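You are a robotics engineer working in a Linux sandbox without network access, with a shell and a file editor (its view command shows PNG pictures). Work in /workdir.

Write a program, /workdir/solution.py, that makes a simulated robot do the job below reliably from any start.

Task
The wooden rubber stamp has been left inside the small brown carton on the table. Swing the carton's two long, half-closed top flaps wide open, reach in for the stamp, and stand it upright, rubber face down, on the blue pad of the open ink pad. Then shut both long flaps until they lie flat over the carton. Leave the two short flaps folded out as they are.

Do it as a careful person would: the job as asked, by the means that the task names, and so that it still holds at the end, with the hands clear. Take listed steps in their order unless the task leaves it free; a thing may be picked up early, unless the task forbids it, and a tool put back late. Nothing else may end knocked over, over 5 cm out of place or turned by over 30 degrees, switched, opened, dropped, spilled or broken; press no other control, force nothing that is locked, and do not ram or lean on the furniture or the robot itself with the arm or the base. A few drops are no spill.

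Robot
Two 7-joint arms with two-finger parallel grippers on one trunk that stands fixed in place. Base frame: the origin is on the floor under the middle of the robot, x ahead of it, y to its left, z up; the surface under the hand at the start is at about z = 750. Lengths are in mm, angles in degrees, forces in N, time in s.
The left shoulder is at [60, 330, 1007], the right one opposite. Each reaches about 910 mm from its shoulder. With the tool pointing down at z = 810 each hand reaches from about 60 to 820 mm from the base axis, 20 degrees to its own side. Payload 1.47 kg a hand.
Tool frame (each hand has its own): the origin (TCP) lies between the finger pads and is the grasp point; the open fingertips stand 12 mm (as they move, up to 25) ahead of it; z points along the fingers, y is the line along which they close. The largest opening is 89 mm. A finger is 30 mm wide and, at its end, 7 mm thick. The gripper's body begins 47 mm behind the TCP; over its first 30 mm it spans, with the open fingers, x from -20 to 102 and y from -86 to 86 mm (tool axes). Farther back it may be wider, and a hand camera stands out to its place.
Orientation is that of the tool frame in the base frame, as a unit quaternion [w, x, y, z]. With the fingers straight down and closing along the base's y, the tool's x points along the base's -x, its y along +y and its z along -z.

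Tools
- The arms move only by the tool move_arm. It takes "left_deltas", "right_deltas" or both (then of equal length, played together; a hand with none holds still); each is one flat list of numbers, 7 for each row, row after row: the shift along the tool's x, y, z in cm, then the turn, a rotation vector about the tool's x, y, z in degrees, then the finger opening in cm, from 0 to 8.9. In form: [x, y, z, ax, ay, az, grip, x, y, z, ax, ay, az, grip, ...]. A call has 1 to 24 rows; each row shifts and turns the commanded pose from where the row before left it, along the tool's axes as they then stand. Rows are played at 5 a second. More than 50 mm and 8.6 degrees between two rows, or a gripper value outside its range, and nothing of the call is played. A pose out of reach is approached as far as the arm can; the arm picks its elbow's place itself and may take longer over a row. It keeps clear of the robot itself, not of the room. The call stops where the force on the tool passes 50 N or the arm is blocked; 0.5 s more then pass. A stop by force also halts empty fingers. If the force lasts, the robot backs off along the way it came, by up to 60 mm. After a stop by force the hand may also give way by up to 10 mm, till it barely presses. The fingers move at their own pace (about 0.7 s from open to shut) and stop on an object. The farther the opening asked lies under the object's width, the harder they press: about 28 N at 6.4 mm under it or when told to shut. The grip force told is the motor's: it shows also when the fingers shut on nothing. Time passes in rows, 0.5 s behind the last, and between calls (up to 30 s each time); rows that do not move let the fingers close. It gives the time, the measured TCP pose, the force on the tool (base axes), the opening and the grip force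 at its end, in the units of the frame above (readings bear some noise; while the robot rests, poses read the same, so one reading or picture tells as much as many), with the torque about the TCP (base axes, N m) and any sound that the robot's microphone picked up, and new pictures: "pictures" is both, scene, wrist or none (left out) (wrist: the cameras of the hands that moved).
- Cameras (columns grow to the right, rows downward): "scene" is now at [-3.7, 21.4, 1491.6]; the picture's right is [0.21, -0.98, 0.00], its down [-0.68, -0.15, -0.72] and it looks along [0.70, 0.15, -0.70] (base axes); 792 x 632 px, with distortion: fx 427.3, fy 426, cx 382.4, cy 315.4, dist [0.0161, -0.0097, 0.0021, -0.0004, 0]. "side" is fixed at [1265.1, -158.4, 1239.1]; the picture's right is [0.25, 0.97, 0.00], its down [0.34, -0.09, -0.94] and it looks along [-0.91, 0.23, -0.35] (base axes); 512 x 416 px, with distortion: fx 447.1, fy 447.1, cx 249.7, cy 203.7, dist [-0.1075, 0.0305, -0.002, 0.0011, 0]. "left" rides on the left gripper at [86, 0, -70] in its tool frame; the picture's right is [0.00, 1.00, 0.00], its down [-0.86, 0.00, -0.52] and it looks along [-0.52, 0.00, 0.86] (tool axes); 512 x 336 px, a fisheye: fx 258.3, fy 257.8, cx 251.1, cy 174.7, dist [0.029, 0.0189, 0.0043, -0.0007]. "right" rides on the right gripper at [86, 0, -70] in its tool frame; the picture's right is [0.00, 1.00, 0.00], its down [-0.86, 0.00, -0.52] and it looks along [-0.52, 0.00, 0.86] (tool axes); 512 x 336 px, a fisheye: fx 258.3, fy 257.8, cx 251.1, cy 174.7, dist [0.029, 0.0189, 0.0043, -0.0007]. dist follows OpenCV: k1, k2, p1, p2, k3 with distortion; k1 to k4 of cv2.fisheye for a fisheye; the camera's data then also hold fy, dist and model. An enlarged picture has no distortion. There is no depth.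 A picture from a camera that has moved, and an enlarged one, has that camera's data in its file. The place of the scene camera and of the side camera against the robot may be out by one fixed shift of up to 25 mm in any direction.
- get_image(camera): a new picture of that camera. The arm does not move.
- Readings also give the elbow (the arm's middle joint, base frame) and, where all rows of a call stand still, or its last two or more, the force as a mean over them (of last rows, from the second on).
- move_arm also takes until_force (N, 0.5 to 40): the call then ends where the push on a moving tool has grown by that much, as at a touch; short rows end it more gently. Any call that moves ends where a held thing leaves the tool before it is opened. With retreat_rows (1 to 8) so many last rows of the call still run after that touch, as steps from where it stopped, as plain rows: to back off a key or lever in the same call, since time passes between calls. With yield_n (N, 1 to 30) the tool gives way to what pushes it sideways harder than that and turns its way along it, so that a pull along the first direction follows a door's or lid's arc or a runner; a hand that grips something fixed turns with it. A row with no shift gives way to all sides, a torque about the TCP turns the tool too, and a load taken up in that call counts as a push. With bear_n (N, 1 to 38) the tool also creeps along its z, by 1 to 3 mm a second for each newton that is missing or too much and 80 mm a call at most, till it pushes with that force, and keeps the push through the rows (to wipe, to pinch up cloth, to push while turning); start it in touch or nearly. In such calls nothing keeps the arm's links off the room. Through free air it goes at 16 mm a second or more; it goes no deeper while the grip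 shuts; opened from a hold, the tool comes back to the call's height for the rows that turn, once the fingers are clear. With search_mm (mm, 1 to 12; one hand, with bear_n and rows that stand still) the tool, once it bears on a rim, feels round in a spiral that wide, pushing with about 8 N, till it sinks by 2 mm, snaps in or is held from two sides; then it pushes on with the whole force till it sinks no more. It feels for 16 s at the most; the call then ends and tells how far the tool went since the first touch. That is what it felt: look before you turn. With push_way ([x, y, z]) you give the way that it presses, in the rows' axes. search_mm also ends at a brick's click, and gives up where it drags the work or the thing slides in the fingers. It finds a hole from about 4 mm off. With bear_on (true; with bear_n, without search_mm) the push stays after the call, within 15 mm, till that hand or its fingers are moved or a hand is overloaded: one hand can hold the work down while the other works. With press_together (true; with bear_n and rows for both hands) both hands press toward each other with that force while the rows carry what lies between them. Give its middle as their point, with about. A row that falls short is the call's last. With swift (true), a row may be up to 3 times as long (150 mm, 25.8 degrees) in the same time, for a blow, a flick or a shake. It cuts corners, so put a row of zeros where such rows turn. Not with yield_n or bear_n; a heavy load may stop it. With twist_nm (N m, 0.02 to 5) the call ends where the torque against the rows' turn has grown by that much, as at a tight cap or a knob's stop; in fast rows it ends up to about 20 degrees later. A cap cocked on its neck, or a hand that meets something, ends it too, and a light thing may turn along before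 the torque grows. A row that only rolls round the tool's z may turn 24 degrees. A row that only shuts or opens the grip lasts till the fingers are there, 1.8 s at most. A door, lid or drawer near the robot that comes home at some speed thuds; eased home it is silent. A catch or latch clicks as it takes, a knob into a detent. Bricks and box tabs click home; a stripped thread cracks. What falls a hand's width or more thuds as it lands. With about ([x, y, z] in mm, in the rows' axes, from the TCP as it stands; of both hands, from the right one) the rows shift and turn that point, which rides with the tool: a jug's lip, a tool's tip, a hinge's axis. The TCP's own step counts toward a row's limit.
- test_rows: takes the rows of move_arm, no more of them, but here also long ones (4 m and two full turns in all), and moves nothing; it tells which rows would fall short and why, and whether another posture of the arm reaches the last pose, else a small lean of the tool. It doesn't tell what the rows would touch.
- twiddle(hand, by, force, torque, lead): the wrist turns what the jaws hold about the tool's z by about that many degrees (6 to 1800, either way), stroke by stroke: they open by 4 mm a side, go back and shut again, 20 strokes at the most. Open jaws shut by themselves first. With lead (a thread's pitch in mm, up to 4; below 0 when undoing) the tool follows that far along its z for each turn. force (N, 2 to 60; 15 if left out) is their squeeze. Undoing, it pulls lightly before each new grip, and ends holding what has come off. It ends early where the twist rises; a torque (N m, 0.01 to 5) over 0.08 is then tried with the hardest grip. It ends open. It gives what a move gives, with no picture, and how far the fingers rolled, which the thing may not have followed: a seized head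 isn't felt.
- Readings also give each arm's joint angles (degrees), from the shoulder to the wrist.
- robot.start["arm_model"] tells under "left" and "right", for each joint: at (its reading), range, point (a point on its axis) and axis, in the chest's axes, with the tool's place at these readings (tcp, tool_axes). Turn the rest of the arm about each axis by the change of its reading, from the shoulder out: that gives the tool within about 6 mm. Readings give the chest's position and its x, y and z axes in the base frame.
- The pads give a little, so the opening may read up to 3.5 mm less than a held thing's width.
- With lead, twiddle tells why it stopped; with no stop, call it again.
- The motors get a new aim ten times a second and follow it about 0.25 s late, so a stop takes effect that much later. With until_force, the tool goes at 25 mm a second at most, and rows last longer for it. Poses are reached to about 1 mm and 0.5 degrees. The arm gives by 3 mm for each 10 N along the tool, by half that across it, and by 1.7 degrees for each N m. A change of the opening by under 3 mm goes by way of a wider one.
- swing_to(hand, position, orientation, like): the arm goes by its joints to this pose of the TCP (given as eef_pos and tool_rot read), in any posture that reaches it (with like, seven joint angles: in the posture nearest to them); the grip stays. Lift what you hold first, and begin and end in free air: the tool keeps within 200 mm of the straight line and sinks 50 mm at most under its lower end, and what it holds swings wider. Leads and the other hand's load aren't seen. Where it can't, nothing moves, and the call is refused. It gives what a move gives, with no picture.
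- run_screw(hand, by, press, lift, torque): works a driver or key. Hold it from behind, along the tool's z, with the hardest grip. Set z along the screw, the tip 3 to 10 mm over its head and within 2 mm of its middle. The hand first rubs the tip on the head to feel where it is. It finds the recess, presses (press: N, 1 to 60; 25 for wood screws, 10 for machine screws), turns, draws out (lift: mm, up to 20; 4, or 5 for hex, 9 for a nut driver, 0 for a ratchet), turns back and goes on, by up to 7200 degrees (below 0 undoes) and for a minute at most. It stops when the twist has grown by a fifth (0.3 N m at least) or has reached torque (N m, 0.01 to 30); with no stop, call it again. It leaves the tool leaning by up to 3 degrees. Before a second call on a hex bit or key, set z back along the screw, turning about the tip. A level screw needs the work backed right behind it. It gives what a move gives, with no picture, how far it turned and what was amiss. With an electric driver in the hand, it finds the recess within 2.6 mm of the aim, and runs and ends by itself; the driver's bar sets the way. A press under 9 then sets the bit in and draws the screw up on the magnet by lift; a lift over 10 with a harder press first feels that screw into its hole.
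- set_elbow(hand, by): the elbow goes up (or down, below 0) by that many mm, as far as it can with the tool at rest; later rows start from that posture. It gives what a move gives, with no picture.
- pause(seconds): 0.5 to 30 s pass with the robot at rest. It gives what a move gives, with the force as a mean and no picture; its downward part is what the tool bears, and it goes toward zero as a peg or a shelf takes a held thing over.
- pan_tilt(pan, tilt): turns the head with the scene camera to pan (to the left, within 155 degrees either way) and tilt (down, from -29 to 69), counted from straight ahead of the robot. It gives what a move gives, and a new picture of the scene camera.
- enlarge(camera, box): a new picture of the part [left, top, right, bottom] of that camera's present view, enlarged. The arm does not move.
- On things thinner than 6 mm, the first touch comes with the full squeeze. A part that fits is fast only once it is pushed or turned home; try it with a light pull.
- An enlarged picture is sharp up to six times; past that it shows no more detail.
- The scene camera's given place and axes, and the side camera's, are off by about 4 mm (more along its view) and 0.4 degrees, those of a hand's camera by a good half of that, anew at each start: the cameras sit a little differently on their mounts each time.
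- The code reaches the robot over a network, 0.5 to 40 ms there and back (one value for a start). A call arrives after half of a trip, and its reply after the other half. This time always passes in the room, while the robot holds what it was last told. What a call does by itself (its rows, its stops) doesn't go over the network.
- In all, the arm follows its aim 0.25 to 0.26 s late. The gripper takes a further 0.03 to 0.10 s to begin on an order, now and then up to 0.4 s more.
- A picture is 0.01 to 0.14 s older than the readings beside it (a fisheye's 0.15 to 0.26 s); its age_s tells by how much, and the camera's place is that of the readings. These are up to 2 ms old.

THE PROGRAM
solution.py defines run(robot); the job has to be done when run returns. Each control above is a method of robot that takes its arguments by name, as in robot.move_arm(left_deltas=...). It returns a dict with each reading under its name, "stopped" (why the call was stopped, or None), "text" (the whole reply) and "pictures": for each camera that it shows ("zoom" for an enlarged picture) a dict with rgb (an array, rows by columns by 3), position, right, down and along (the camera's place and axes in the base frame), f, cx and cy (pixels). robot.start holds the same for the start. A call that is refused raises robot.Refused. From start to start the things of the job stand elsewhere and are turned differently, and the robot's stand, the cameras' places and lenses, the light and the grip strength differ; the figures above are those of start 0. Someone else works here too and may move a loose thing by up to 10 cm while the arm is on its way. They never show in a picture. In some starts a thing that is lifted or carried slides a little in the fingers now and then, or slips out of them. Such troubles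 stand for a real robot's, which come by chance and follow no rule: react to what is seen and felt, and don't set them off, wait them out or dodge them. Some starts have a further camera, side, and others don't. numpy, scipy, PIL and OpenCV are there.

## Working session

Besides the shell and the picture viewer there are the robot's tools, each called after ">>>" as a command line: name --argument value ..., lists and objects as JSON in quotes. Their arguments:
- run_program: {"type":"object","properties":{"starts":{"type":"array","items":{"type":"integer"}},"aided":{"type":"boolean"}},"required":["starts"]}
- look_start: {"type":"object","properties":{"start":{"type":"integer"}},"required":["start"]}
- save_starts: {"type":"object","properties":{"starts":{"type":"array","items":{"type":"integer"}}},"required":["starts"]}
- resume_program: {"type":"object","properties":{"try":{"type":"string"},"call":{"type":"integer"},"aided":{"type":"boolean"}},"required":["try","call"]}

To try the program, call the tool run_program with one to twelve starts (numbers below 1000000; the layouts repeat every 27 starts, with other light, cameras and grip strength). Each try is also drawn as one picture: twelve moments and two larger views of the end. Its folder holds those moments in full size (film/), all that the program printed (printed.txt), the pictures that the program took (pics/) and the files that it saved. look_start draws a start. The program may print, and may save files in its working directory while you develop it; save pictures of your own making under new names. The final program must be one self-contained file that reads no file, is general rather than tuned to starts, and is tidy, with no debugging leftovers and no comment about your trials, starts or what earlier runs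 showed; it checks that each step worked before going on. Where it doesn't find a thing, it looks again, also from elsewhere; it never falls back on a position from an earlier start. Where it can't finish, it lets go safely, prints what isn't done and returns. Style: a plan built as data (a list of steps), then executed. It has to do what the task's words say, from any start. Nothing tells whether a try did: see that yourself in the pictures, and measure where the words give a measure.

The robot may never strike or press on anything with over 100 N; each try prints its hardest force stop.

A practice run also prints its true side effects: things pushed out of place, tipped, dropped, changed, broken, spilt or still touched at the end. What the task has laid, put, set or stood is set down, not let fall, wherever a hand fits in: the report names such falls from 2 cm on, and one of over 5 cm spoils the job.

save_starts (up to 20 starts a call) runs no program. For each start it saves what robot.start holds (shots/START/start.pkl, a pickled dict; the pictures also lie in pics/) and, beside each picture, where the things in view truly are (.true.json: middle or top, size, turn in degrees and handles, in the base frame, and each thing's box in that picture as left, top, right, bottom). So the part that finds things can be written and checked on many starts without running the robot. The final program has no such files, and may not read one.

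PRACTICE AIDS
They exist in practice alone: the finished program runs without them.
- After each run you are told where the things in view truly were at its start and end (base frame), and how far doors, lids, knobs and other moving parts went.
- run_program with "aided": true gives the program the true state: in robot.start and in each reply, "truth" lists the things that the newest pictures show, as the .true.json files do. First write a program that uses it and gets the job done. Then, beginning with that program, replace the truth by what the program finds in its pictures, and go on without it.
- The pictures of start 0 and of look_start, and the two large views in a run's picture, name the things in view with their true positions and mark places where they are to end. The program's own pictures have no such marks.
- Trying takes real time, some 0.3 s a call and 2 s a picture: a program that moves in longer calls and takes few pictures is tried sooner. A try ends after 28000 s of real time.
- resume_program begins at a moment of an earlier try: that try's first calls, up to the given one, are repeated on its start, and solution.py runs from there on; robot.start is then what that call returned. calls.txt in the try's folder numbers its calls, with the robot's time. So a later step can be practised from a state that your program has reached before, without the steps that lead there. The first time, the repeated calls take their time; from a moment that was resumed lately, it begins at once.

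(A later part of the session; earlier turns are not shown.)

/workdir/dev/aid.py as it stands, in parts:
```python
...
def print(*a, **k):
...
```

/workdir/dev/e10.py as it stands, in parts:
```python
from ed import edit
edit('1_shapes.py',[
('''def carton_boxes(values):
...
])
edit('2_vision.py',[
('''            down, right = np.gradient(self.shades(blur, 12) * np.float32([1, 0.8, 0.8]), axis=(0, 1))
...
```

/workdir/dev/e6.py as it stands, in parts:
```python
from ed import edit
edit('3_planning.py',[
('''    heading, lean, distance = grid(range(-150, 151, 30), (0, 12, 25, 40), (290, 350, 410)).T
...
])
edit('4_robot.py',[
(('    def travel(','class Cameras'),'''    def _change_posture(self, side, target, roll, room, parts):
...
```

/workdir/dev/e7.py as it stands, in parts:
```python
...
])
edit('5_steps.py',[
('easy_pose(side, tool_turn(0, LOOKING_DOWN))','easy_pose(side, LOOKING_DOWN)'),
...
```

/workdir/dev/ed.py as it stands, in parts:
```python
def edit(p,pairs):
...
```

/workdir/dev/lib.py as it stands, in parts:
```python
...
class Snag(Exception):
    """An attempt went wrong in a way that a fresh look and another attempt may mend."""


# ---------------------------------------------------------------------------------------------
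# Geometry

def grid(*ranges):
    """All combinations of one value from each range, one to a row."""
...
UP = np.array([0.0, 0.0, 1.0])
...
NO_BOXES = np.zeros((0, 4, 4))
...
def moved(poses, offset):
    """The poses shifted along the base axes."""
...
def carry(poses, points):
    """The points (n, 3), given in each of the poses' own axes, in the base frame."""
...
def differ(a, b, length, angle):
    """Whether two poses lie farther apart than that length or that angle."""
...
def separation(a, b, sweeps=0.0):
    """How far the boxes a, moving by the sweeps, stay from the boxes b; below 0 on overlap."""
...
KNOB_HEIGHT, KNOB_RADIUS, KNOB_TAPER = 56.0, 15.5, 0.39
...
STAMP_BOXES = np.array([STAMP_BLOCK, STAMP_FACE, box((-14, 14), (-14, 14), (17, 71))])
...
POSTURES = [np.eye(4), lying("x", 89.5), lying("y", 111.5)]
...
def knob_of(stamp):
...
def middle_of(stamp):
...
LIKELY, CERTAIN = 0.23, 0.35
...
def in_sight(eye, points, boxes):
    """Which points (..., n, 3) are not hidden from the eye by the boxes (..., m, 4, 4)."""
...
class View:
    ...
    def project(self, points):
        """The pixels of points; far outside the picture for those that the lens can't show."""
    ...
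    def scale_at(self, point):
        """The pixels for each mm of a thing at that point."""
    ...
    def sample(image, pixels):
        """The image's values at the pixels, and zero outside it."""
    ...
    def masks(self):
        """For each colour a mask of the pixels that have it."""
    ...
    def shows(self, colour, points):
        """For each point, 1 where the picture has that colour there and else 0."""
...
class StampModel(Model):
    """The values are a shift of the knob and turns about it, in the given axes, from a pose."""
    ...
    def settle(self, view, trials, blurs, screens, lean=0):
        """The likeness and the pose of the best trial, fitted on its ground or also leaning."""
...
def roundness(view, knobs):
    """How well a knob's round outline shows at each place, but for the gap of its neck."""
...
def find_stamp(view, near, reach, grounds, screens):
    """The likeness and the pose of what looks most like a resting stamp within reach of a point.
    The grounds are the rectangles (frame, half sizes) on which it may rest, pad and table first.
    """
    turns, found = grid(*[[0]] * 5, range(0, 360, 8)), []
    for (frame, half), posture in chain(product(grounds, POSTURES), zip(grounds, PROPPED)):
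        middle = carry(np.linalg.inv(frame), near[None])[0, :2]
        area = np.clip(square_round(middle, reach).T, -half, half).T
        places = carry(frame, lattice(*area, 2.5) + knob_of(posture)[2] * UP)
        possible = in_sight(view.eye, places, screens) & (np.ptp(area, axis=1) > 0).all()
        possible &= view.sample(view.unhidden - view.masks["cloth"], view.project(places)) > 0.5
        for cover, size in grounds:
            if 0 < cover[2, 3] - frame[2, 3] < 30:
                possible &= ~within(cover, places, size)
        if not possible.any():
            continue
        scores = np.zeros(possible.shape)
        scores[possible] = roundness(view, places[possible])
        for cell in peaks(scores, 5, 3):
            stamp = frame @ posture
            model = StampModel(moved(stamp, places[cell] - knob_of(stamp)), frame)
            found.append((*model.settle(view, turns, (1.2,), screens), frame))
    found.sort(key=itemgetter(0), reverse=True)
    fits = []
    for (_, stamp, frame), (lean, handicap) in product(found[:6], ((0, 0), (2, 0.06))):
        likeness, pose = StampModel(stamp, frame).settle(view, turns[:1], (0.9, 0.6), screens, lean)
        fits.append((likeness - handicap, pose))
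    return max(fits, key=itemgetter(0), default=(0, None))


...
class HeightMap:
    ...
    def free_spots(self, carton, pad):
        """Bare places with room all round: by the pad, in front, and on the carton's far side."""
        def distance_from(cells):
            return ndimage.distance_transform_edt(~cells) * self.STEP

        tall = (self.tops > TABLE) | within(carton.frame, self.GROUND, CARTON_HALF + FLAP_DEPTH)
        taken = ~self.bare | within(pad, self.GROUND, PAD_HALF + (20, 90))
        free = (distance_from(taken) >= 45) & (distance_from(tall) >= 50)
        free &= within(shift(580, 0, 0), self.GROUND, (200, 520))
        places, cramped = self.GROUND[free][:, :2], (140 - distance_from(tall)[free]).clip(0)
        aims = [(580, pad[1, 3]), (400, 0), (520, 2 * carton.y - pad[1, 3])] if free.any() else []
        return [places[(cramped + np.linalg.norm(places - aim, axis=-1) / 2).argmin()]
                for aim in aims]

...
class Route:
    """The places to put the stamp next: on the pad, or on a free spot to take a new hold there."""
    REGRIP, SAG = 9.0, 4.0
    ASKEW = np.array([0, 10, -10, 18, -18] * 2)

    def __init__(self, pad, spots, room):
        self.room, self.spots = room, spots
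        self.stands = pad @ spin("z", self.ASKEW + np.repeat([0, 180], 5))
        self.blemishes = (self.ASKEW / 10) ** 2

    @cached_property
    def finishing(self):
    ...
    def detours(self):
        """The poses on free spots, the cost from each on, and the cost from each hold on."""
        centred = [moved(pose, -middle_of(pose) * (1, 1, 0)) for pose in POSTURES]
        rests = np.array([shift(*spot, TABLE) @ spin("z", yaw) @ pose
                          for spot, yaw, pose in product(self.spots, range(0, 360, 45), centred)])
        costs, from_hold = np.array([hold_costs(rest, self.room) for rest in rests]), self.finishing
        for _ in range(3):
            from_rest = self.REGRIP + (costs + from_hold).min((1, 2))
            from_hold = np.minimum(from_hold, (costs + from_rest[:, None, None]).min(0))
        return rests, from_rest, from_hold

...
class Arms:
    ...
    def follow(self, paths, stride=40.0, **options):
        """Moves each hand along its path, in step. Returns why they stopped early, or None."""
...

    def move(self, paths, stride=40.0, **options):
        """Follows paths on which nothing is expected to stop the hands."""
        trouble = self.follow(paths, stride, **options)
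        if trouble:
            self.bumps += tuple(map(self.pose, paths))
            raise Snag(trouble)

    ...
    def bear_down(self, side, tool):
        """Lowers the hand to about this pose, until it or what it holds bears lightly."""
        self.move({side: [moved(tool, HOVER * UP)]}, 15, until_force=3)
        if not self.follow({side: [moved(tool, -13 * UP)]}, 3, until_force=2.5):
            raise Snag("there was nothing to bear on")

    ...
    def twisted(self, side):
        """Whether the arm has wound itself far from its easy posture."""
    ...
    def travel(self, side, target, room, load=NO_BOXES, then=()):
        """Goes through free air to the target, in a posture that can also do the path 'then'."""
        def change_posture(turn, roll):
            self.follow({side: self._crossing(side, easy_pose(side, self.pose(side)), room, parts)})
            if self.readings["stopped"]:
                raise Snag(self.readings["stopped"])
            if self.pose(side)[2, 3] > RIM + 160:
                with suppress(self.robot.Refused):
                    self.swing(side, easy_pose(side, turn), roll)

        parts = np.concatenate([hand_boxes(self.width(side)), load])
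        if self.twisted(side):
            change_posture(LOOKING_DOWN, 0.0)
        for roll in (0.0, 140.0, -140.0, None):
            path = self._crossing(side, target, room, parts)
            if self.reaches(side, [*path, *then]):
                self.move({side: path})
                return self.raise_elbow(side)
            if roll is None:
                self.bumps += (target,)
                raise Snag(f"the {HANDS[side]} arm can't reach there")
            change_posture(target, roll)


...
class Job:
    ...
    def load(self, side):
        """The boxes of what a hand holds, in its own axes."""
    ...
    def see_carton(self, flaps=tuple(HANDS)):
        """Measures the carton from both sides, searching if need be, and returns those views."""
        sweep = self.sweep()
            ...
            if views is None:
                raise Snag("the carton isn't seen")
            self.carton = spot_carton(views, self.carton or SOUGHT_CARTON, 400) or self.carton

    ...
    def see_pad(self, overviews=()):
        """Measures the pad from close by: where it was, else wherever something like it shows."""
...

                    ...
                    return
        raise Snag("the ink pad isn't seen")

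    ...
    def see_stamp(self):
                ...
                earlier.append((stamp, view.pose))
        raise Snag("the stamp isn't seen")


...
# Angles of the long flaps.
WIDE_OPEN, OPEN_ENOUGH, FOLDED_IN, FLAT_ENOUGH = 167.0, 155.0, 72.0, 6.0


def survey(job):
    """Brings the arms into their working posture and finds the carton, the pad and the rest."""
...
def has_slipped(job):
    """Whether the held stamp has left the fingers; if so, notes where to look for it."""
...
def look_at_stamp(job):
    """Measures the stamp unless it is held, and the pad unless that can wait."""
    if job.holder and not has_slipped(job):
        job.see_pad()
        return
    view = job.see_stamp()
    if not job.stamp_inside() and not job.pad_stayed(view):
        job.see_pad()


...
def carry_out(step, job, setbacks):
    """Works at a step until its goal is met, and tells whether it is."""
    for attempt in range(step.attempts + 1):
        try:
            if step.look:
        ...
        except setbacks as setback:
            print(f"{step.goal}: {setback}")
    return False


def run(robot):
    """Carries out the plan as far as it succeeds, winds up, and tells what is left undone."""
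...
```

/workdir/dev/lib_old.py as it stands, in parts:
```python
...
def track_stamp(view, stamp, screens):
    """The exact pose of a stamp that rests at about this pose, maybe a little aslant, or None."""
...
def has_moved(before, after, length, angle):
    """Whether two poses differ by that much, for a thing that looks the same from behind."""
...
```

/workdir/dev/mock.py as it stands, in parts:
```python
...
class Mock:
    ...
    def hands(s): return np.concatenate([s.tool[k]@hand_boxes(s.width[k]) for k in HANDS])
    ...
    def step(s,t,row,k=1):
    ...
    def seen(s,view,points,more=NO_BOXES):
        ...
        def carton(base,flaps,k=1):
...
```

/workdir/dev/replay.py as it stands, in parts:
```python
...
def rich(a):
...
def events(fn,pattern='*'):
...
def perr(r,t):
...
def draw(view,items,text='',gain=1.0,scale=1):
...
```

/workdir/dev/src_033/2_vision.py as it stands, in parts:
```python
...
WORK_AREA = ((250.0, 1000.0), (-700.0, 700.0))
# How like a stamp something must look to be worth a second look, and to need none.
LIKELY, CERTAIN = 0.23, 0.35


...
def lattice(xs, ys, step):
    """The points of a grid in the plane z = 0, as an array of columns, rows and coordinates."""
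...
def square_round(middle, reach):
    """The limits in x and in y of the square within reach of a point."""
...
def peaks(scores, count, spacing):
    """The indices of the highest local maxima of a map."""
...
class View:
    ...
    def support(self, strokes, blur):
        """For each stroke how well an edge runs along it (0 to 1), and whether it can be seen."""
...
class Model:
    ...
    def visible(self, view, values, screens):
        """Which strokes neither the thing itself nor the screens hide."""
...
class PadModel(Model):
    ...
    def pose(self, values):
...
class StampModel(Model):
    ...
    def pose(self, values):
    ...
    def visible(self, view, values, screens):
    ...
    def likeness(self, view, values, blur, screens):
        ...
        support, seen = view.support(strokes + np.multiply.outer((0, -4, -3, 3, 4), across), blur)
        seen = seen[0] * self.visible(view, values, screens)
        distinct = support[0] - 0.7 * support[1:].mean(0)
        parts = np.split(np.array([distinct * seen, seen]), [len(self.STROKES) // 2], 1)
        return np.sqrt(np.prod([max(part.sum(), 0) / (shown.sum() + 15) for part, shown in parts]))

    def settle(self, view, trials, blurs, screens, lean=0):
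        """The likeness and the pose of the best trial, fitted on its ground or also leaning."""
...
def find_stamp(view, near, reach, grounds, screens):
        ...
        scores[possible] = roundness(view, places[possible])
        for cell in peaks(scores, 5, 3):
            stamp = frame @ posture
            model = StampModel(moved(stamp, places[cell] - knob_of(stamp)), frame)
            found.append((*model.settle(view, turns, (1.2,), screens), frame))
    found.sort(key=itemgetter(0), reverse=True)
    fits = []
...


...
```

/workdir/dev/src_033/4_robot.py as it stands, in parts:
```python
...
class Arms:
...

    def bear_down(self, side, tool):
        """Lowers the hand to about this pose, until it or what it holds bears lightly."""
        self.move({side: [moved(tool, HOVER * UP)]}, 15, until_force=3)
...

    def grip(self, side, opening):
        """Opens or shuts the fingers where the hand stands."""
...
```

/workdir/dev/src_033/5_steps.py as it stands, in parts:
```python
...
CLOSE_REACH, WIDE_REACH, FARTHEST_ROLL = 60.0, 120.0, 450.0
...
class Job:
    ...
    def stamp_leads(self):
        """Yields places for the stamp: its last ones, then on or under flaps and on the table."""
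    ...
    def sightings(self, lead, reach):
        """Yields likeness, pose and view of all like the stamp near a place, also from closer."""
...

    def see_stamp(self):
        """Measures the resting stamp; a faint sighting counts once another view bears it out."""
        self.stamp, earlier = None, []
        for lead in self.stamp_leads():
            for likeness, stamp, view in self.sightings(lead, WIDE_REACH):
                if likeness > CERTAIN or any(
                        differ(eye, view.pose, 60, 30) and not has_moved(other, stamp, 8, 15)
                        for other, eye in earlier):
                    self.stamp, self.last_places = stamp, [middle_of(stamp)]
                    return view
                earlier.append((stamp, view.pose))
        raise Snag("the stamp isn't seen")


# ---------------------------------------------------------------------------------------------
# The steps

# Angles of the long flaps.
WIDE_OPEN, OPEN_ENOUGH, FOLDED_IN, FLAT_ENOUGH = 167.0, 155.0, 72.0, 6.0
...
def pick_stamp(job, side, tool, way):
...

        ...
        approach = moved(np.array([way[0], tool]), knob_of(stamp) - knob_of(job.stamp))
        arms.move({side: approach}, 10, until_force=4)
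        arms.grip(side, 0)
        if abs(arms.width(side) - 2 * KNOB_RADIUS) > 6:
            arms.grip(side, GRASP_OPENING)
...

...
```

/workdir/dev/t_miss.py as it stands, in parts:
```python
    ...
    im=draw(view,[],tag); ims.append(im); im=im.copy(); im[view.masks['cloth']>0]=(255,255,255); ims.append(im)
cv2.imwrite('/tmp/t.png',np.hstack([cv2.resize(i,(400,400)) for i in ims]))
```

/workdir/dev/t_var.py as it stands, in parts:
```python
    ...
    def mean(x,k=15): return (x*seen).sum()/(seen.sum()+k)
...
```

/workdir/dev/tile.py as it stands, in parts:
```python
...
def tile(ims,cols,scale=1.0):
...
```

```bash
cd /workdir; for r in 030_start13 030_start15 030_start20 030_start5 030_start9 031_start22 031_start3 031_start5 032_start43; do echo "-- $r"; grep -v "track_\|fit_\|find_" runs/$r/log.txt | grep -B3 -A1 -E "swing [lr] .* w(2[5-9]|3[0-5])\." | sed 's/ knob.*//; s/ F[0-9.]* / /' | cut -c1-175; done; python3 -c "
import pickle; m=pickle.load(open('shots/0/start.pkl','rb'))['arm_model']; print(m['left']['range']); print(m['right']['range'])"
```

```text
-- 030_start13
  185 373s move_ l [644 299 977] h0 t50 w30.7 J [ -6   6   0 124 -90  -5  87] e1293 
>> stand the stamp on the ink pad: the ink pad isn't seen where it was
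  186 376s move_ l [ 559  300 1162] h0 t50 w30.7 J [ 14 -28 -10 134 -19  24  19] e1291 
  187 377s swing l [ 497  300 1108] h0 t31 w30.7 J [ 10 -31  -4 134  -7  46   9] e1286 
  189 379s move_ l [623 297 950] h0 t30 w30.7 J [  9   3  -6 130  -5  17   8] e1290 
-- 030_start15
  93 178s move_ l [587 214 810] h34 t40 w30.9 J [-103  -37  120  132  -27    8   90] e1227 
  94 181s move_ l [587 217 961] h34 t39 w30.9 J [-79 -12  97 127 -38  34  84] e1293 
  95 184s move_ l [ 498  391 1130] h34 t39 w30.9 J [-28 -35  22 135  -9  43  35] e1278 
  96 185s swing l [ 497  300 1109] h0 t31 w30.9 J [ 10 -31  -4 134  -7  46   9] e1284 
  98 189s move_ l [639 213 917] h-94 t40 w30.9 J [  26   35  -38   90   60   83 -124] e1225 
-- 030_start20
  115 225s move_ l [440 140 783] h17 t43 w30.2 J [-63 -46 117 155  29  -8  54] e1194 
  116 227s move_ l [440 138 934] h17 t44 w30.2 J [-32 -50  76 154  28  20  40] e1205 
  117 260s move_ l [ 533  352 1142] h17 t44 w30.2 J [-37 -36  32 135  14  33   5] e1269 
  118 262s swing l [ 497  300 1108] h0 t30 w30.2 J [ 10 -31  -4 134  -7  46  10] e1286 
  120 267s move_ l [761 159 981] h-48 t47 w30.2 J [ 18  30   3  88 -58  39 -72] e1234 
-- 030_start5
  415 731s move_ l [577 313 781] h39 t58 w30.5 J [  39   27  -24  132 -106   39  157] e1243 
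  416 734s move_ l [578 314 930] h39 t59 w30.5 J [ 40   1 -25 136 -92  44 129] e1296 
  417 737s move_ l [ 534  435 1194] h39 t59 w30.5 J [ 38 -34 -28 128 -74  57  78] e1270 
  418 739s swing l [ 497  300 1108] h0 t31 w30.5 J [ 10 -31  -4 134  -7  46  10] e1285 
  420 743s move_ l [618 383 979] h58 t30 w30.5 J [ -7  37 -13  65  29 101  42] e1212 
-- 030_start9
  252 674s move_ l [606 346 784] h-136 t21 w30.7 J [ -34   47   36   88  -12   69 -134] e1174 
  253 676s move_ l [605 346 934] h-136 t21 w30.7 J [ -35   37   40   79   -7   87 -133] e1217 
  254 680s move_ l [ 303  236 1090] h-136 t22 w30.7 J [ -44  -40   32  124   30  112 -152] e1258 
  255 684s swing l [ 498  300 1108] h0 t30 w30.7 J [ 10 -31  -4 134  -7  46   9] e1287 
  257 686s move_ l [532 262 938] h44 t21 w30.7 J [ -5  -4  19 130 -26  45  76] e1304 
-- 031_start22
  296 671s move_ l [584  55 780] h-90 t44 w30.5 J [  47   43  -38  106   86   65 -132] e1197 
  297 674s move_ l [587 168 871] h-90 t44 w30.5 J [  41   32  -47  108   72   76 -130] e1237 
  298 677s move_ l [ 368  128 1144] h-90 t44 w30.5 J [ 48 -39 -28 132  26  68 -74] e1264 
  299 680s swing l [ 498  300 1108] h0 t30 w30.5 J [ 10 -31  -4 134  -7  46   9] e1287 
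  301 684s move_ l [558 201 978] h-17 t45 w30.5 J [  4  10  -8 112  49  72  62] e1286 
-- 031_start3
  140 343s move_ r [ 539 -372  933] h43 t44 w30.6 J [ 59 -19 -72 141  44  28 -95] e1288 
  142 346s move_ l [ 553  405 1096] h-2 t32 w88.9 J [-23 -17   8 124  26  47 -26] e1302 
  143 349s move_ r [ 494 -181 1144] h43 t44 w30.6 J [ 30 -32 -14 135  20  38 -40] e1282 
  144 350s swing r [ 498 -300 1108] h0 t30 w30.6 J [ 10 -31  -4 134  -7  46   9] e1289 
  146 356s move_ r [380   9 963] h-13 t45 w30.6 J [ 38  12  30 112 -47  84 -50] e1286 
-- 031_start5
  107 227s move_ l [674 177 779] h106 t5 w30.1 J [ 22  44  -8  87   0  49 125] e1181 
  108 229s move_ l [677 180 931] h106 t5 w30.1 J [ 22  34  -9  76   0  70 124] e1220 
  109 232s move_ l [ 378  321 1073] h106 t5 w30.1 J [ 19 -33 -10 129 -10  83 121] e1278 
  110 235s swing l [ 497  300 1108] h0 t30 w30.1 J [ 10 -31  -4 134  -7  46  10] e1283 
  112 238s move_ l [646 251 933] h-19 t5 w30.1 J [ 13  23  -8  93   8  61 -14] e1251 
--
  130 283s move_ l [645 250 776] h16 t68 w29.7 J [  39   36  -22  123 -132   44  168] e1216 
  131 285s move_ l [645 249 929] h16 t68 w29.7 J [  42   12  -27  128 -122   35  143] e1283 
  132 288s move_ l [ 587  376 1230] h16 t68 w29.7 J [ 38 -30 -32 126 -80  32  70] e1283 
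  133 290s swing l [ 497  300 1108] h0 t30 w29.7 J [ 10 -31  -4 134  -7  46   9] e1284 
  135 294s move_ l [618 359 976] h29 t46 w29.7 J [ 16  35  -4  74 -36  97 -36] e1214 
-- 032_start43
  96 156s move_ l [383 -22 811] h18 t50 w29.8 J [-45 -54 110 135   0  24  93] e1163 
  97 159s move_ l [386 -20 960] h18 t49 w30.3 J [-29 -46  85 133  -5  39  82] e1215 
  98 162s move_ l [ 549  361 1159] h18 t49 w30.3 J [-18 -30  16 135 -12  26  26] e1287 
  99 164s swing l [ 496  300 1108] h0 t31 w30.3 J [ 10 -31  -4 134  -7  46   9] e1285 
  101 167s move_ l [580 192 920] h-88 t50 w31.0 J [ 121  -35 -114  116   26   48 -104] e1235 
[[-175.0, 175.0], [-116.0, 118.0], [-175.0, 175.0], [-3.0, 181.0], [-175.0, 175.0], [-95.0, 178.0], [-175.0, 175.0]]
[[-175.0, 175.0], [-116.0, 118.0], [-175.0, 175.0], [-3.0, 181.0], [-175.0, 175.0], [-95.0, 178.0], [-175.0, 175.0]]
```

```bash
cd /workdir; export OMP_NUM_THREADS=1 OPENBLAS_NUM_THREADS=1; python3 dev/build.py lib; cp dev/lib.py dev/lib_old.py; cat dev/ed.py; cd dev; python3 - <<'EOF'
from ed import edit
edit('1_shapes.py',[('''    """An attempt went wrong in a way that a fresh look and another attempt may mend."""
''','''    """An attempt went wrong in a way that a fresh look and another attempt may mend."""


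class NotFound(Snag):
    """A thing has been sought from all lookouts in vain."""
''')])
edit('2_vision.py',[('''        possible &= view.sample(view.unhidden - view.masks["cloth"], view.project(places)) > 0.5
''','''        possible &= view.shows("brown", places) > 0.5
'''),
('''        """Bare places with room all round: by the pad, in front, and on the carton's far side."""''',
'''        """Bare places with room all round, best first: by the pad, in front, beyond the carton."""''')])
edit('3_planning.py',[('''    REGRIP, SAG = 9.0, 4.0
''','''    REGRIP, NEXT_SPOT, SAG = 9.0, 4.0, 4.0
'''),
('''        for _ in range(3):
            from_rest = self.REGRIP + (costs + from_hold).min((1, 2))
''','''        ranks = np.arange(len(rests)) * len(self.spots) // len(rests)
        for _ in range(3):
            from_rest = self.REGRIP + self.NEXT_SPOT * ranks + (costs + from_hold).min((1, 2))
''')])
edit('4_robot.py',[('''        if self.twisted(side):
            change_posture''','''        if self.twisted(side) and not len(load):
            change_posture'''),
('moved(tool, -13 * UP)','moved(tool, -22 * UP)'),
('''    def move(self, paths, stride=40.0, **options):
        """Follows paths on which nothing is expected to stop the hands."""
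        trouble = self.follow(paths, stride, **options)
        if trouble:
''','''    def move(self, paths, stride=40.0, **options):
        """Follows paths on which nothing is expected to stop the hands."""
        trouble = self.follow(paths, stride, **options)
        if trouble:
''')])
edit('5_steps.py',[('raise Snag("the carton isn\'t seen")','raise NotFound("the carton isn\'t seen")'),
('raise Snag("the ink pad isn\'t seen")','raise NotFound("the ink pad isn\'t seen")'),
('raise Snag("the stamp isn\'t seen")','raise NotFound("the stamp isn\'t seen")'),
('''    if job.holder and not has_slipped(job):
        job.see_pad()
        return
''','''    if job.holder and not has_slipped(job):
        if job.pad is job.doubted.get("ink pad"):
            job.see_pad()
        return
'''),
('''    for attempt in range(step.attempts + 1):
''','''    vain_searches = 0
    for attempt in range(step.attempts + 1):
'''),
('''            print(f"{step.goal}: {setback}")
''','''            print(f"{step.goal}: {setback}")
            vain_searches += isinstance(setback, NotFound)
        if vain_searches == MOST_SEARCHES:
            break
'''),
('''WIDE_OPEN, OPEN_ENOUGH, FOLDED_IN, FLAT_ENOUGH = 167.0, 155.0, 72.0, 6.0
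''','''WIDE_OPEN, OPEN_ENOUGH, FOLDED_IN, FLAT_ENOUGH = 167.0, 155.0, 72.0, 6.0
# How often a step searches the whole table before it gives up.
MOST_SEARCHES = 4
''')])
EOF
cd ..; python3 dev/build.py lib; cat > dev/t_find2.py <<'EOF'
from replay import *
k=int(sys.argv[1]); out=[]
for f in sorted(glob.glob('findset/*.pkl'))[k::2]:
    if f<'findset/022': continue
    e=pickle.load(open(f,'rb')); t=e['truth']
    view,near,reach,grounds,screens=rich(e['args'])
    if not isinstance(view,View) or t is None or reach<40: continue
    fresh=e['raw']['rubber stamp']['n']==e['n']; kn=knob_of(t)
    pts=carry(t,np.concatenate([grid((-25,0,25),(-10,10),[12]),grid((-8,8),(-8,8),(50,62))]))
    vis=(in_sight(view.eye,pts,screens)*view.sample(view.unhidden,view.project(pts))).mean()*fresh*(np.abs(kn-near)[:2].max()<reach)
    t0=time.time()
    try: q,p=find_stamp(view,near,reach,grounds,screens)
    except Exception as x: print(f,x); continue
    err=(999,999) if p is None else (np.linalg.norm(knob_of(p)-kn),np.linalg.norm(perr(p,t)[1]))
    out.append((f,vis,q,*err,time.time()-t0,p))
pickle.dump(out,open(f'/tmp/find{k}.pkl','wb'))
EOF
cd dev; ls findset | cut -c1-3 | sort | uniq -c | tr '\n' ' '; (timeout 570 python3 t_find2.py 0 & timeout 570 python3 t_find2.py 1; wait) 2>&1 | tail -5
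```

```text
1829 lines
def edit(p,pairs):
    p='/workdir/dev/src/'+p if '/' not in p else p
    s=open(p).read()
    for a,b in pairs:
        if isinstance(a,tuple):
            i=s.index(a[0]); j=s.index(a[1],i) if a[1] else len(s)
            s=s[:i]+b+s[j:]
        else:
            assert s.count(a)==1,(s.count(a),a)
            s=s.replace(a,b)
    open(p,'w').write(s)
1841 lines
    265 017      33 018      61 020      38 022      47 023      62 025      25 026      34 027      23 028      22 029      62 030      54 031     386 032      12 034 
```

```bash
cd /workdir/dev; export OMP_NUM_THREADS=1 OPENBLAS_NUM_THREADS=1; (python3 t_find2.py 0 & python3 t_find2.py 1; wait) 2>&1 | tail -5
```

```text
Still running in the background as job /tmp/bash_jobs.1000/44ebd992387f (pid 3248).
```

```bash
cd /workdir/dev; export OMP_NUM_THREADS=1 OPENBLAS_NUM_THREADS=1; cat /tmp/bash_jobs.1000/44ebd992387f/stdout; cat > t_find3.py <<'EOF'
from replay import *
O=pickle.load(open('/tmp/find0.pkl','rb'))+pickle.load(open('/tmp/find1.pkl','rb')); O.sort(key=lambda o:o[0])
vis=[o for o in O if o[1]>.75]; print(len(O),'visible',len(vis),'time %.1f'%np.mean([o[5] for o in O]))
good=[o for o in vis if o[3]<8 and o[4]<15]; print('good',len(good),'q pct',np.percentile([o[2] for o in good],[0,2,10,50])*100)
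ims=[]
def show(o):
    e=pickle.load(open(o[0],'rb')); view,near,reach,grounds,screens=rich(e['args'])
    im=draw(view,[(StampModel(o[6]),np.zeros(6),(0,255,0),screens)] if o[6] is not None else [])
    c=view.project(middle_of(o[6] if o[6] is not None and o[1]<.75 else e['truth'])[None])[0]; r=60*view.scale_at(near)
    im=cv2.resize(cv2.getRectSubPix(im,(int(2*r),int(2*r)),tuple(map(float,c))),(200,200)); cv2.putText(im,o[0][8:-4].replace('_start','s')+' %.2f'%o[2],(2,12),0,.42,(0,255,255),1); ims.append(im)
for o in vis:
    if not(o[3]<8 and o[4]<15): print('miss',o[0][8:-4],'q%.2f'%o[2],'%.0f %.0f'%o[3:5]); show(o)
fp=[o for o in O if o[1]<=.75 and o[2]>LIKELY and o[3]>40]; print('false',len(fp),'of',len(O)-len(vis))
for o in sorted(fp,key=lambda o:-o[2])[:14]: show(o)
cv2.imwrite('/tmp/t.png',tile(ims,7))
EOF
python3 t_find3.py
```

```text
765 visible 323 time 1.5
good 311 q pct [17.5 29.3 33.4 39. ]
miss 022_start4_011 q0.24 148 105
miss 022_start4_014 q0.19 12 9
miss 022_start4_016 q0.24 40 130
miss 023_start7_012 q0.16 54 88
miss 023_start7_013 q0.22 137 128
miss 025_start169257_018 q0.22 46 119
miss 025_start169257_020 q0.20 56 120
miss 025_start169257_022 q0.18 100 99
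miss 032_start10_013 q0.21 41 108
miss 032_start10_014 q0.23 43 109
miss 032_start10_015 q0.23 11 90
miss 032_start10_016 q0.22 45 106
false 75 of 442
```

View /tmp/t.png

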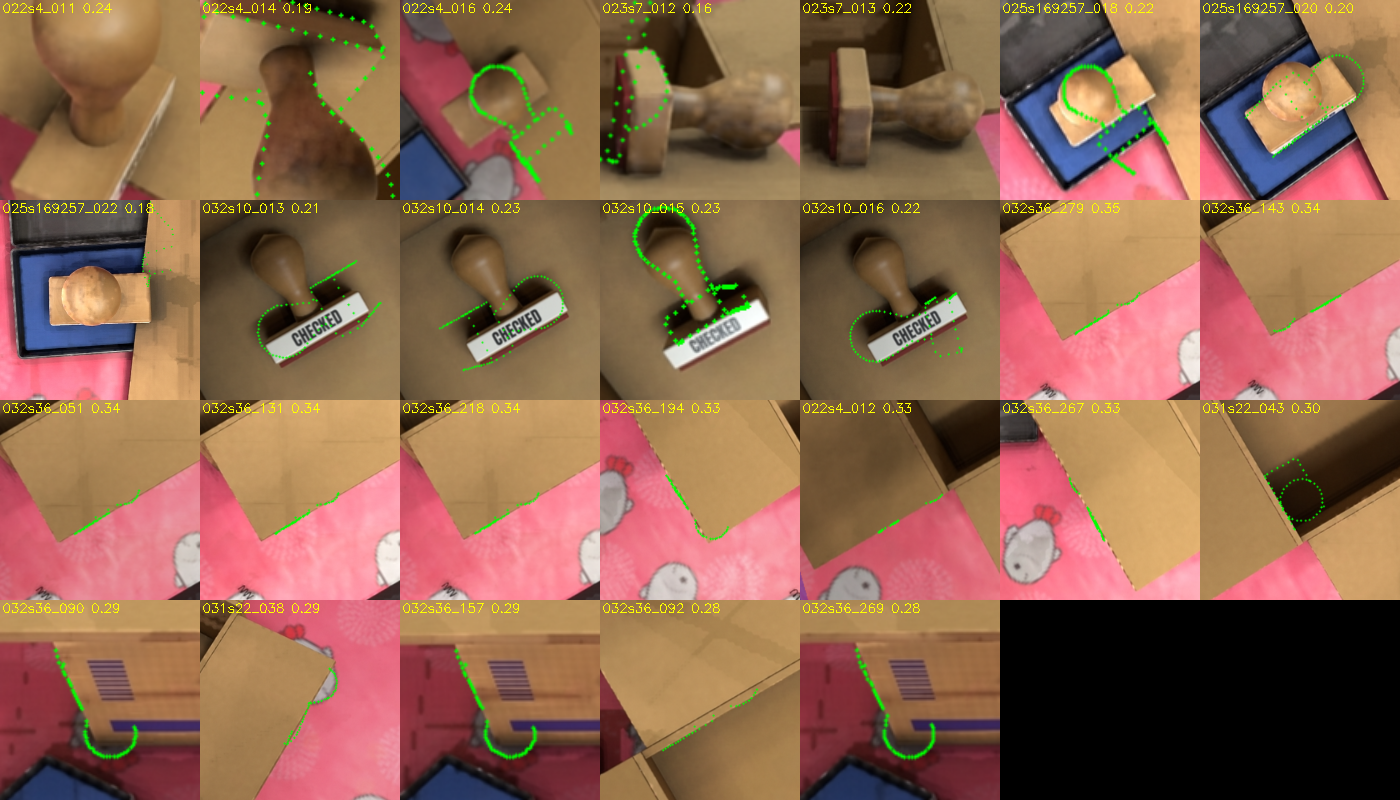

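```bash
cd /workdir/dev; export OMP_NUM_THREADS=1 OPENBLAS_NUM_THREADS=1; cat > t_miss.py <<'EOF'
from replay import *
ims=[]
for tag in sys.argv[1:]:
    e=pickle.load(open(f'findset/{tag}.pkl','rb')); view,near,reach,grounds,screens=rich(e['args']); t=e['truth']
    m=StampModel(t); z=np.zeros(6)
    q,p=m.settle(view,grid(range(-4,5,2),range(-4,5,2),[0],[0],[0],[0]),(0.9,0.6),screens)
    k=knob_of(p)
    print(tag,'truth q %.2f'%q,'round %.2f'%roundness(view,k[None])[0],knob_of(t),t[:3,2]*100,[round(g[0][2,3]) for g in grounds],reach,view.size)
    for items in ([],[(StampModel(p),z,(0,255,0),screens)]):
        im=draw(view,items,gain=1.5)
        c=view.project(middle_of(p)[None])[0]; r=55*view.scale_at(near)
        ims.append(cv2.resize(cv2.getRectSubPix(im,(int(2*r),int(2*r)),tuple(map(float,c))),(330,330)))
cv2.imwrite('/tmp/t.png',tile(ims,4))
EOF
python3 t_miss.py 032_start10_013 032_start10_015 025_start169257_018 025_start169257_022; grep -n "find_stamp\|>>" ../runs/032_start10/log.txt | cut -c1-100 | head -12
```

```text
032_start10_013 truth q 0.40 round 0.51 [588. -36. 770.] [100.   0.   0.] [764, 750, 754, 890, 891, 882, 882] 60.0 [512 512]
032_start10_015 truth q 0.41 round 0.56 [588. -36. 770.] [100.   0.   0.] [764, 750, 754, 890, 891, 882, 882] 120.0 [512 512]
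025_start169257_018 truth q 0.38 round 0.67 [688. 168. 825.] [14.7 14.7 97.8] [764, 750, 754, 890, 889, 882, 882] 120.0 [512 512]
025_start169257_022 truth q 0.42 round 0.61 [688. 168. 825.] [14.7 14.7 97.8] [764, 750, 754, 890, 889, 882, 882] 60.0 [512 512]
41:  find_stamp 8 err [ 1.9 -0.5  0. ] [0.  0.  0.4] q0.38 2.9s
56:>> stand the stamp on the ink pad: injected drop
59:  find_stamp 12 err [ 3.2 -0.8 -6.3] [ 5.9  0.3 -4. ] q0.33 2.1s
61:  find_stamp 13 err [ 18.5 -34.9  20. ] [-78.  -53.1  53.3] q0.21 1.6s
63:  find_stamp 14 err [18.5 33.7 20. ] [-78.7  53.9 -52.6] q0.23 1.5s
65:  find_stamp 15 err [13.7 -4.5 15.3] [-15.1  10.5  87.9] q0.23 2.6s
67:  find_stamp 16 err [  1.9 -28.4  10.4] [-63.1 -47.4  70.4] q0.22 2.0s
69:  find_stamp 17 err [ 0.6 -1.8 -1. ] [ 0.5 -1.1  0. ] q0.40 1.4s
88:  find_stamp 22 err [-0.1  0.7  1.8] [-2.4  0.7  0. ] q0.43 1.7s
98:>> stand the stamp on the ink pad: the stamp isn't seen where it was
103:  find_stamp 26 err [-0.  -0.8 -1. ] [ 0.5  2.2 -0. ] q0.38 1.9s
127:  find_stamp 32 err [ 2.1 -0.   0. ] [0.  0.  1.5] q0.34 1.8s
```

View /tmp/t.png

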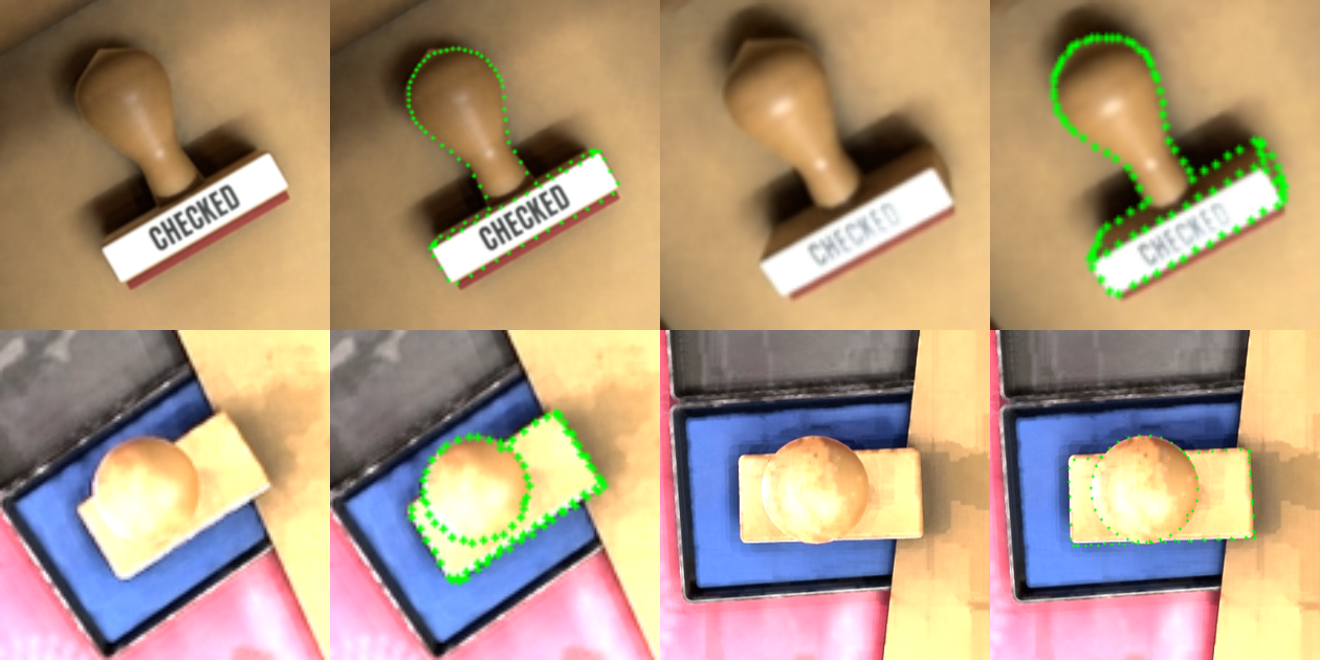

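```bash
cd /workdir/dev; export OMP_NUM_THREADS=1 OPENBLAS_NUM_THREADS=1; cp /tmp/find0.pkl /tmp/findA0.pkl; cp /tmp/find1.pkl /tmp/findA1.pkl; python3 - <<'EOF'
from ed import edit
edit('2_vision.py',[('''        possible &= view.shows("brown", places) > 0.5
''','''        possible &= ndimage.uniform_filter(view.shows("brown", places), 7) > 0.6
'''),
('peaks(scores, 5, 3)','peaks(scores, 8, 3)'),
('''        seen = seen[0] * self.visible(view, values, screens)
        distinct = support[0] - 0.7 * support[1:].mean(0)
        parts = np.split(np.array([distinct * seen, seen]), [len(self.STROKES) // 2], 1)
        return np.sqrt(np.prod([max(part.sum(), 0) / (shown.sum() + 15) for part, shown in parts]))
''','''        seen = seen[0] * self.visible(view, values, screens)
        expected = (seen + self.visible(view, values, NO_BOXES)) / 2
        distinct = support[0] - 0.7 * support[1:].mean(0)
        parts = np.split(np.array([distinct * seen, expected]), [len(self.STROKES) // 2], 1)
        return np.sqrt(np.prod([max(part.sum(), 0) / (due.sum() + 15) for part, due in parts]))
'''),
('''            found.append((*model.settle(view, turns, (1.2,), screens), frame))
''','''            likeness, stamp = model.settle(view, turns, (1.2,), screens)
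            if separation((stamp @ STAMP_BOXES)[:, None], screens).min() > -12:
                found.append((likeness, stamp, frame))
''')])
EOF
python3 build.py lib; cat > t_cand2.py <<'EOF'
from replay import *
for tag in sys.argv[1:]:
    e=pickle.load(open(f'findset/{tag}.pkl','rb')); view,near,reach,grounds,screens=rich(e['args']); t=e['truth']
    frame,half=grounds[2]; posture=POSTURES[1]
    middle = carry(np.linalg.inv(frame), near[None])[0, :2]
    area = np.clip(square_round(middle, reach).T, -half, half).T
    places = carry(frame, lattice(*area, 2.5) + knob_of(posture)[2] * UP)
    sc=roundness(view,places)*in_sight(view.eye, places, screens)*(ndimage.uniform_filter(view.shows("brown", places), 7) > 0.6)
    print(tag,[('%.2f'%sc[c],int(np.linalg.norm(places[c]-knob_of(t)))) for c in peaks(sc,8,3)])
    q,p=find_stamp(view,near,reach,grounds,screens); print('  ',q,perr(p,t))
EOF
python3 t_cand2.py 032_start10_01{3,4,5,6}
```

```text
1844 lines
032_start10_013 [('0.64', 7), ('0.52', 32), ('0.52', 31), ('0.46', 45), ('0.43', 45), ('0.43', 23), ('0.39', 28), ('0.39', 23)]
   0.21864233429497504 (array([  2.2, -28.3,  10.4]), array([-62.8, -48.5,  69. ]))
032_start10_014 [('0.70', 7), ('0.55', 31), ('0.53', 32), ('0.50', 40), ('0.48', 38), ('0.41', 26), ('0.41', 23), ('0.33', 21)]
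   0.201704148437332 (array([ 18.4, -28.9,  20. ]), array([-78.2, -53.3,  53.1]))
032_start10_015 [('0.74', 12), ('0.68', 42), ('0.66', 26), ('0.62', 32), ('0.55', 39), ('0.52', 34), ('0.50', 26), ('0.50', 190)]
   0.22898172709290632 (array([13.7, -4.5, 15.3]), array([-15.1,  10.5,  87.9]))
032_start10_016 [('0.69', 6), ('0.52', 33), ('0.51', 32), ('0.48', 39), ('0.47', 39), ('0.41', 24), ('0.40', 27), ('0.35', 36)]
   0.2001680937957629 (array([20.2, 33.7, 20. ]), array([-79.7,  55.3, -51.5]))
```

```bash
cd /workdir/dev; export OMP_NUM_THREADS=1 OPENBLAS_NUM_THREADS=1; cat > t_var2.py <<'EOF'
from replay import *
import inspect
src=inspect.getsource(find_stamp)
V={'base':src,'coarse':src.replace('turns, (1.2,)','turns, (2.4, 1.2)'),'sp2':src.replace('8, 3)','8, 1)'),
 'second':src.replace("settle(view, turns[:1], (0.9","settle(view, grid((0,-3,3,-6,6,-9,9),(0,-3,3,-6,6,-9,9),[0],[0],[0],[0]), (0.9")}
for name,s in V.items():
    g=dict(vars(lib)); exec(s,g); r=[]; t0=time.time()
    for tag in sys.argv[1:]:
        e=pickle.load(open(f'findset/{tag}.pkl','rb')); q,p=g['find_stamp'](*rich(e['args'])); r.append('%.2f/%.0f'%(q,np.linalg.norm(perr(p,e['truth'])[1])))
    print(name,r,'%.1f'%((time.time()-t0)/len(r)))
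EOF
python3 t_var2.py 032_start10_01{3,4,5,6} 025_start169257_0{18,20,22} 034_start300012_01{2,3,5}
```

```text
base ['0.22/105', '0.20/109', '0.23/90', '0.20/110', '0.22/119', '0.20/120', '0.18/104', '0.29/0', '0.34/0', '0.39/1'] 1.8
coarse ['0.20/102', '0.38/1', '0.23/90', '0.38/1', '0.22/119', '0.33/2', '0.19/104', '0.29/0', '0.34/0', '0.40/1'] 2.6
sp2 ['0.40/1', '0.37/1', '0.41/1', '0.38/1', '0.22/119', '0.20/120', '0.18/104', '0.29/0', '0.34/0', '0.39/1'] 2.2
second ['0.22/105', '0.20/109', '0.23/90', '0.20/110', '0.22/119', '0.20/120', '0.19/104', '0.29/0', '0.34/0', '0.39/1'] 2.3
```

```bash
cd /workdir/dev; export OMP_NUM_THREADS=1 OPENBLAS_NUM_THREADS=1; python3 - <<'EOF'
from ed import edit
edit('2_vision.py',[('peaks(scores, 8, 3)','peaks(scores, 10, 1)')])
edit('5_steps.py',[('''        arms.move({side: approach}, 10, until_force=4)
        arms.grip(side, 0)
''','''        arms.feel_along(side, approach)
        arms.grip(side, 0)
''')])
edit('4_robot.py',[('''    def bear_down(self, side, tool):
''','''    def feel_along(self, side, path):
        """Follows a path down; the fingers may meet the ground a little before its end."""
        try:
            self.move({side: path}, 10, until_force=4)
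        except Snag:
            if differ(self.pose(side), path[-1], KNOB_RADIUS, 5):
                raise
            self.move({side: [moved(self.pose(side), 3 * UP)]})

    def bear_down(self, side, tool):
''')])
EOF
python3 build.py lib;  (python3 t_find2.py 0 & python3 t_find2.py 1; wait) 2>&1 | tail -5; python3 t_find3.py
```

```text
1853 lines
Still running in the background as job /tmp/bash_jobs.1000/731f70571456 (pid 3490).
```

```bash
cat /tmp/bash_jobs.1000/731f70571456/stdout
```

```text
1853 lines
765 visible 323 time 2.6
good 316 q pct [17.5 29.  33.5 38.9]
miss 022_start4_011 q0.19 149 105
miss 022_start4_014 q0.18 12 9
miss 023_start7_012 q0.20 35 15
miss 023_start7_013 q0.19 28 15
miss 025_start169257_018 q0.22 46 119
miss 025_start169257_020 q0.20 56 120
miss 025_start169257_022 q0.18 48 104
false 50 of 442
```

View /tmp/t.png

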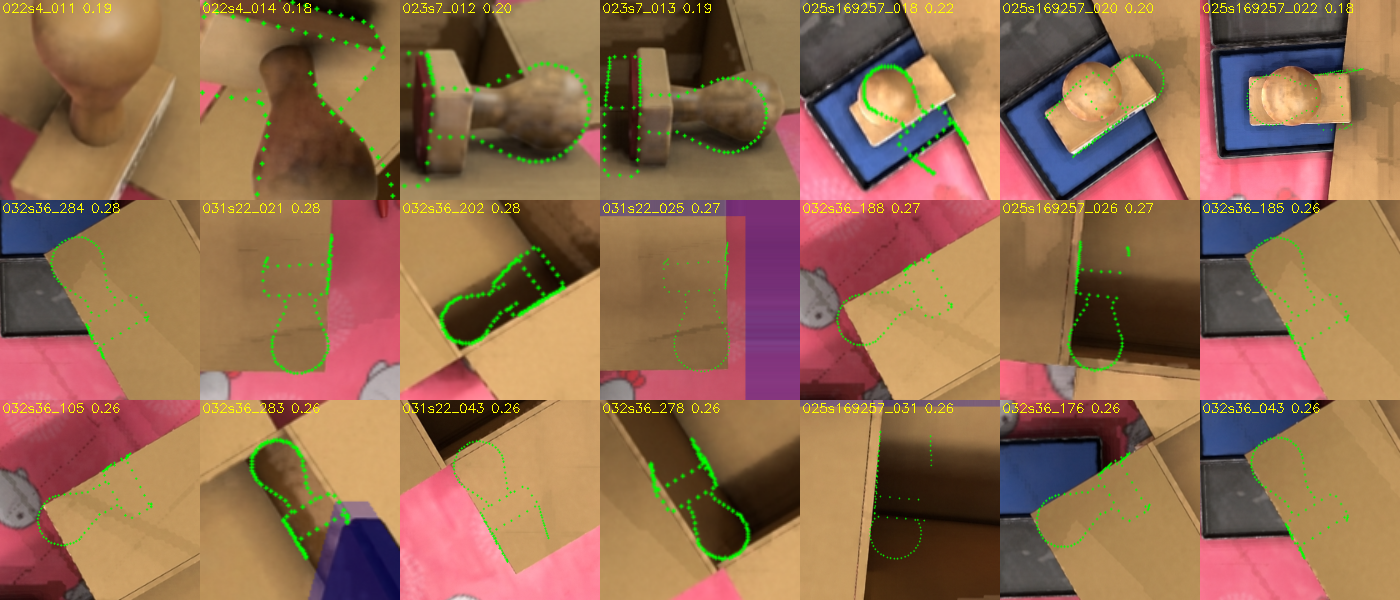

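```bash
cd /workdir/dev; export OMP_NUM_THREADS=1 OPENBLAS_NUM_THREADS=1; python3 - <<'EOF'
import pickle
O=pickle.load(open('/tmp/find0.pkl','rb'))+pickle.load(open('/tmp/find1.pkl','rb')); O.sort(key=lambda o:o[0])
for o in O:
    if o[3]<15 and o[4]<20 and o[2]<.31: print(o[0][8:-4],'vis %.2f q %.2f err %.0f %.0f'%o[1:5])
EOF
cat > t_track2.py <<'EOF'
from replay import *
import lib_old
n=0;bad=[]
for tag,e in events('track_stamp','03*'):
    a=rich(e['args']); t=e['truth']
    if t is None or has_moved(a[1],t,12,15): continue
    n+=1; r=track_stamp(*a)
    if (r is None)!=(e['result'] is None): print(tag,'new',r is None,'old',e['result'] is None)
    elif r is None: print(tag,'both none')
print(n)
EOF
python3 t_track2.py
```

```text
022_start10_013 vis 1.00 q 0.31 err 3 1
022_start2_013 vis 1.00 q 0.29 err 3 5
022_start2_017 vis 1.00 q 0.31 err 4 8
022_start2_023 vis 1.00 q 0.30 err 3 0
022_start4_014 vis 1.00 q 0.18 err 12 9
022_start9_013 vis 1.00 q 0.28 err 2 2
022_start9_014 vis 1.00 q 0.18 err 3 3
023_start22_011 vis 0.57 q 0.31 err 2 4
023_start7_015 vis 1.00 q 0.30 err 4 10
025_start169257_019 vis 1.00 q 0.29 err 5 11
026_start30_013 vis 1.00 q 0.30 err 3 1
027_start1080_014 vis 1.00 q 0.29 err 2 0
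030_start13_015 vis 1.00 q 0.22 err 4 4
030_start13_016 vis 1.00 q 0.25 err 4 2
030_start13_017 vis 1.00 q 0.27 err 2 8
030_start9_011 vis 0.64 q 0.28 err 2 2
031_start22_053 vis 0.79 q 0.25 err 3 3
032_start36_012 vis 1.00 q 0.30 err 3 0
034_start300012_012 vis 1.00 q 0.29 err 1 0
109
```

```bash
cd /workdir/dev; export OMP_NUM_THREADS=1 OPENBLAS_NUM_THREADS=1; python3 - <<'EOF'
from ed import edit
edit('2_vision.py',[('''# How like a stamp something must look to be worth a second look, and to need none.
LIKELY, CERTAIN = 0.23, 0.35
''','''# How like a stamp something must look to be worth a second look, to end a search, to need none.
LIKELY, CONVINCING, CERTAIN = 0.23, 0.29, 0.35
''')])
edit('5_steps.py',[(('    def see_stamp(self):','\n\n# -----'),'''    def see_stamp(self):
        """Measures the resting stamp; a faint sighting counts once another view bears it out."""
        self.stamp, earlier, found = None, [], []
        for likeness, stamp, view in chain.from_iterable(self.sightings(lead, WIDE_REACH)
                                                         for lead in self.stamp_leads()):
            if likeness > CERTAIN or any(
                    differ(eye, view.pose, 60, 30) and not has_moved(other, stamp, 8, 15)
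                    for other, eye in earlier):
                found.append((likeness, stamp, view))
                if likeness > CONVINCING:
                    break
            earlier.append((stamp, view.pose))
        if not found:
            raise NotFound("the stamp isn't seen")
        _, self.stamp, view = max(found, key=itemgetter(0))
        self.last_places = [middle_of(self.stamp)]
        return view
''')])
EOF
cd ..; python3 dev/build.py lib; (python3 dev/t_routes2.py new 9 15 16 & python3 dev/t_routes2.py fat 9 15 16 18 24; wait)
```

```text
1858 lines
9 fat 21s take l h0 t14 B0 w0 99 | put [550 270] h-45 t15 B0 w0 91 | take l h-95 t50 B0 w0 31 | put [742 135] h-78 t50 B0 w1 83
9 new 21s take l h0 t29 B0 w0 99 | put [560 270] h-45 t29 B0 w0 58 | take l h-95 t50 B0 w0 41 | put [742 135] h-78 t50 B0 w1 83
15 new 20s take l h0 t29 B0 w0 99 | put [590 220] h-45 t29 B0 w0 55 | take l h35 t40 B0 w0 99 | put [633  96] h-95 t40 B0 w1 74
15 fat 21s take l h0 t29 B0 w0 99 | put [590 220] h-45 t29 B0 w0 55 | take l h35 t40 B0 w0 99 | put [633  96] h-95 t40 B0 w1 74
16 new 20s take l h0 t29 B0 w0 99 | put [590 260] h44 t29 B0 w0 89 | take l h0 t45b B0 w0 35 | put [585  77] h-59 t45b B0 w1 49
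16 fat 21s take l h0 t29 B0 w0 99 | put [590 260] h44 t29 B0 w0 89 | take l h0 t45b B0 w0 35 | put [585  77] h-59 t45b B0 w1 49
18 fat 4s take r h0 t29 B0 w0 99 | put [475 106] h-32 t29 B8 w0 99
24 fat 4s take r h0 t29 B0 w0 99 | put [484 165] h-9 t29 B7 w0 94
```

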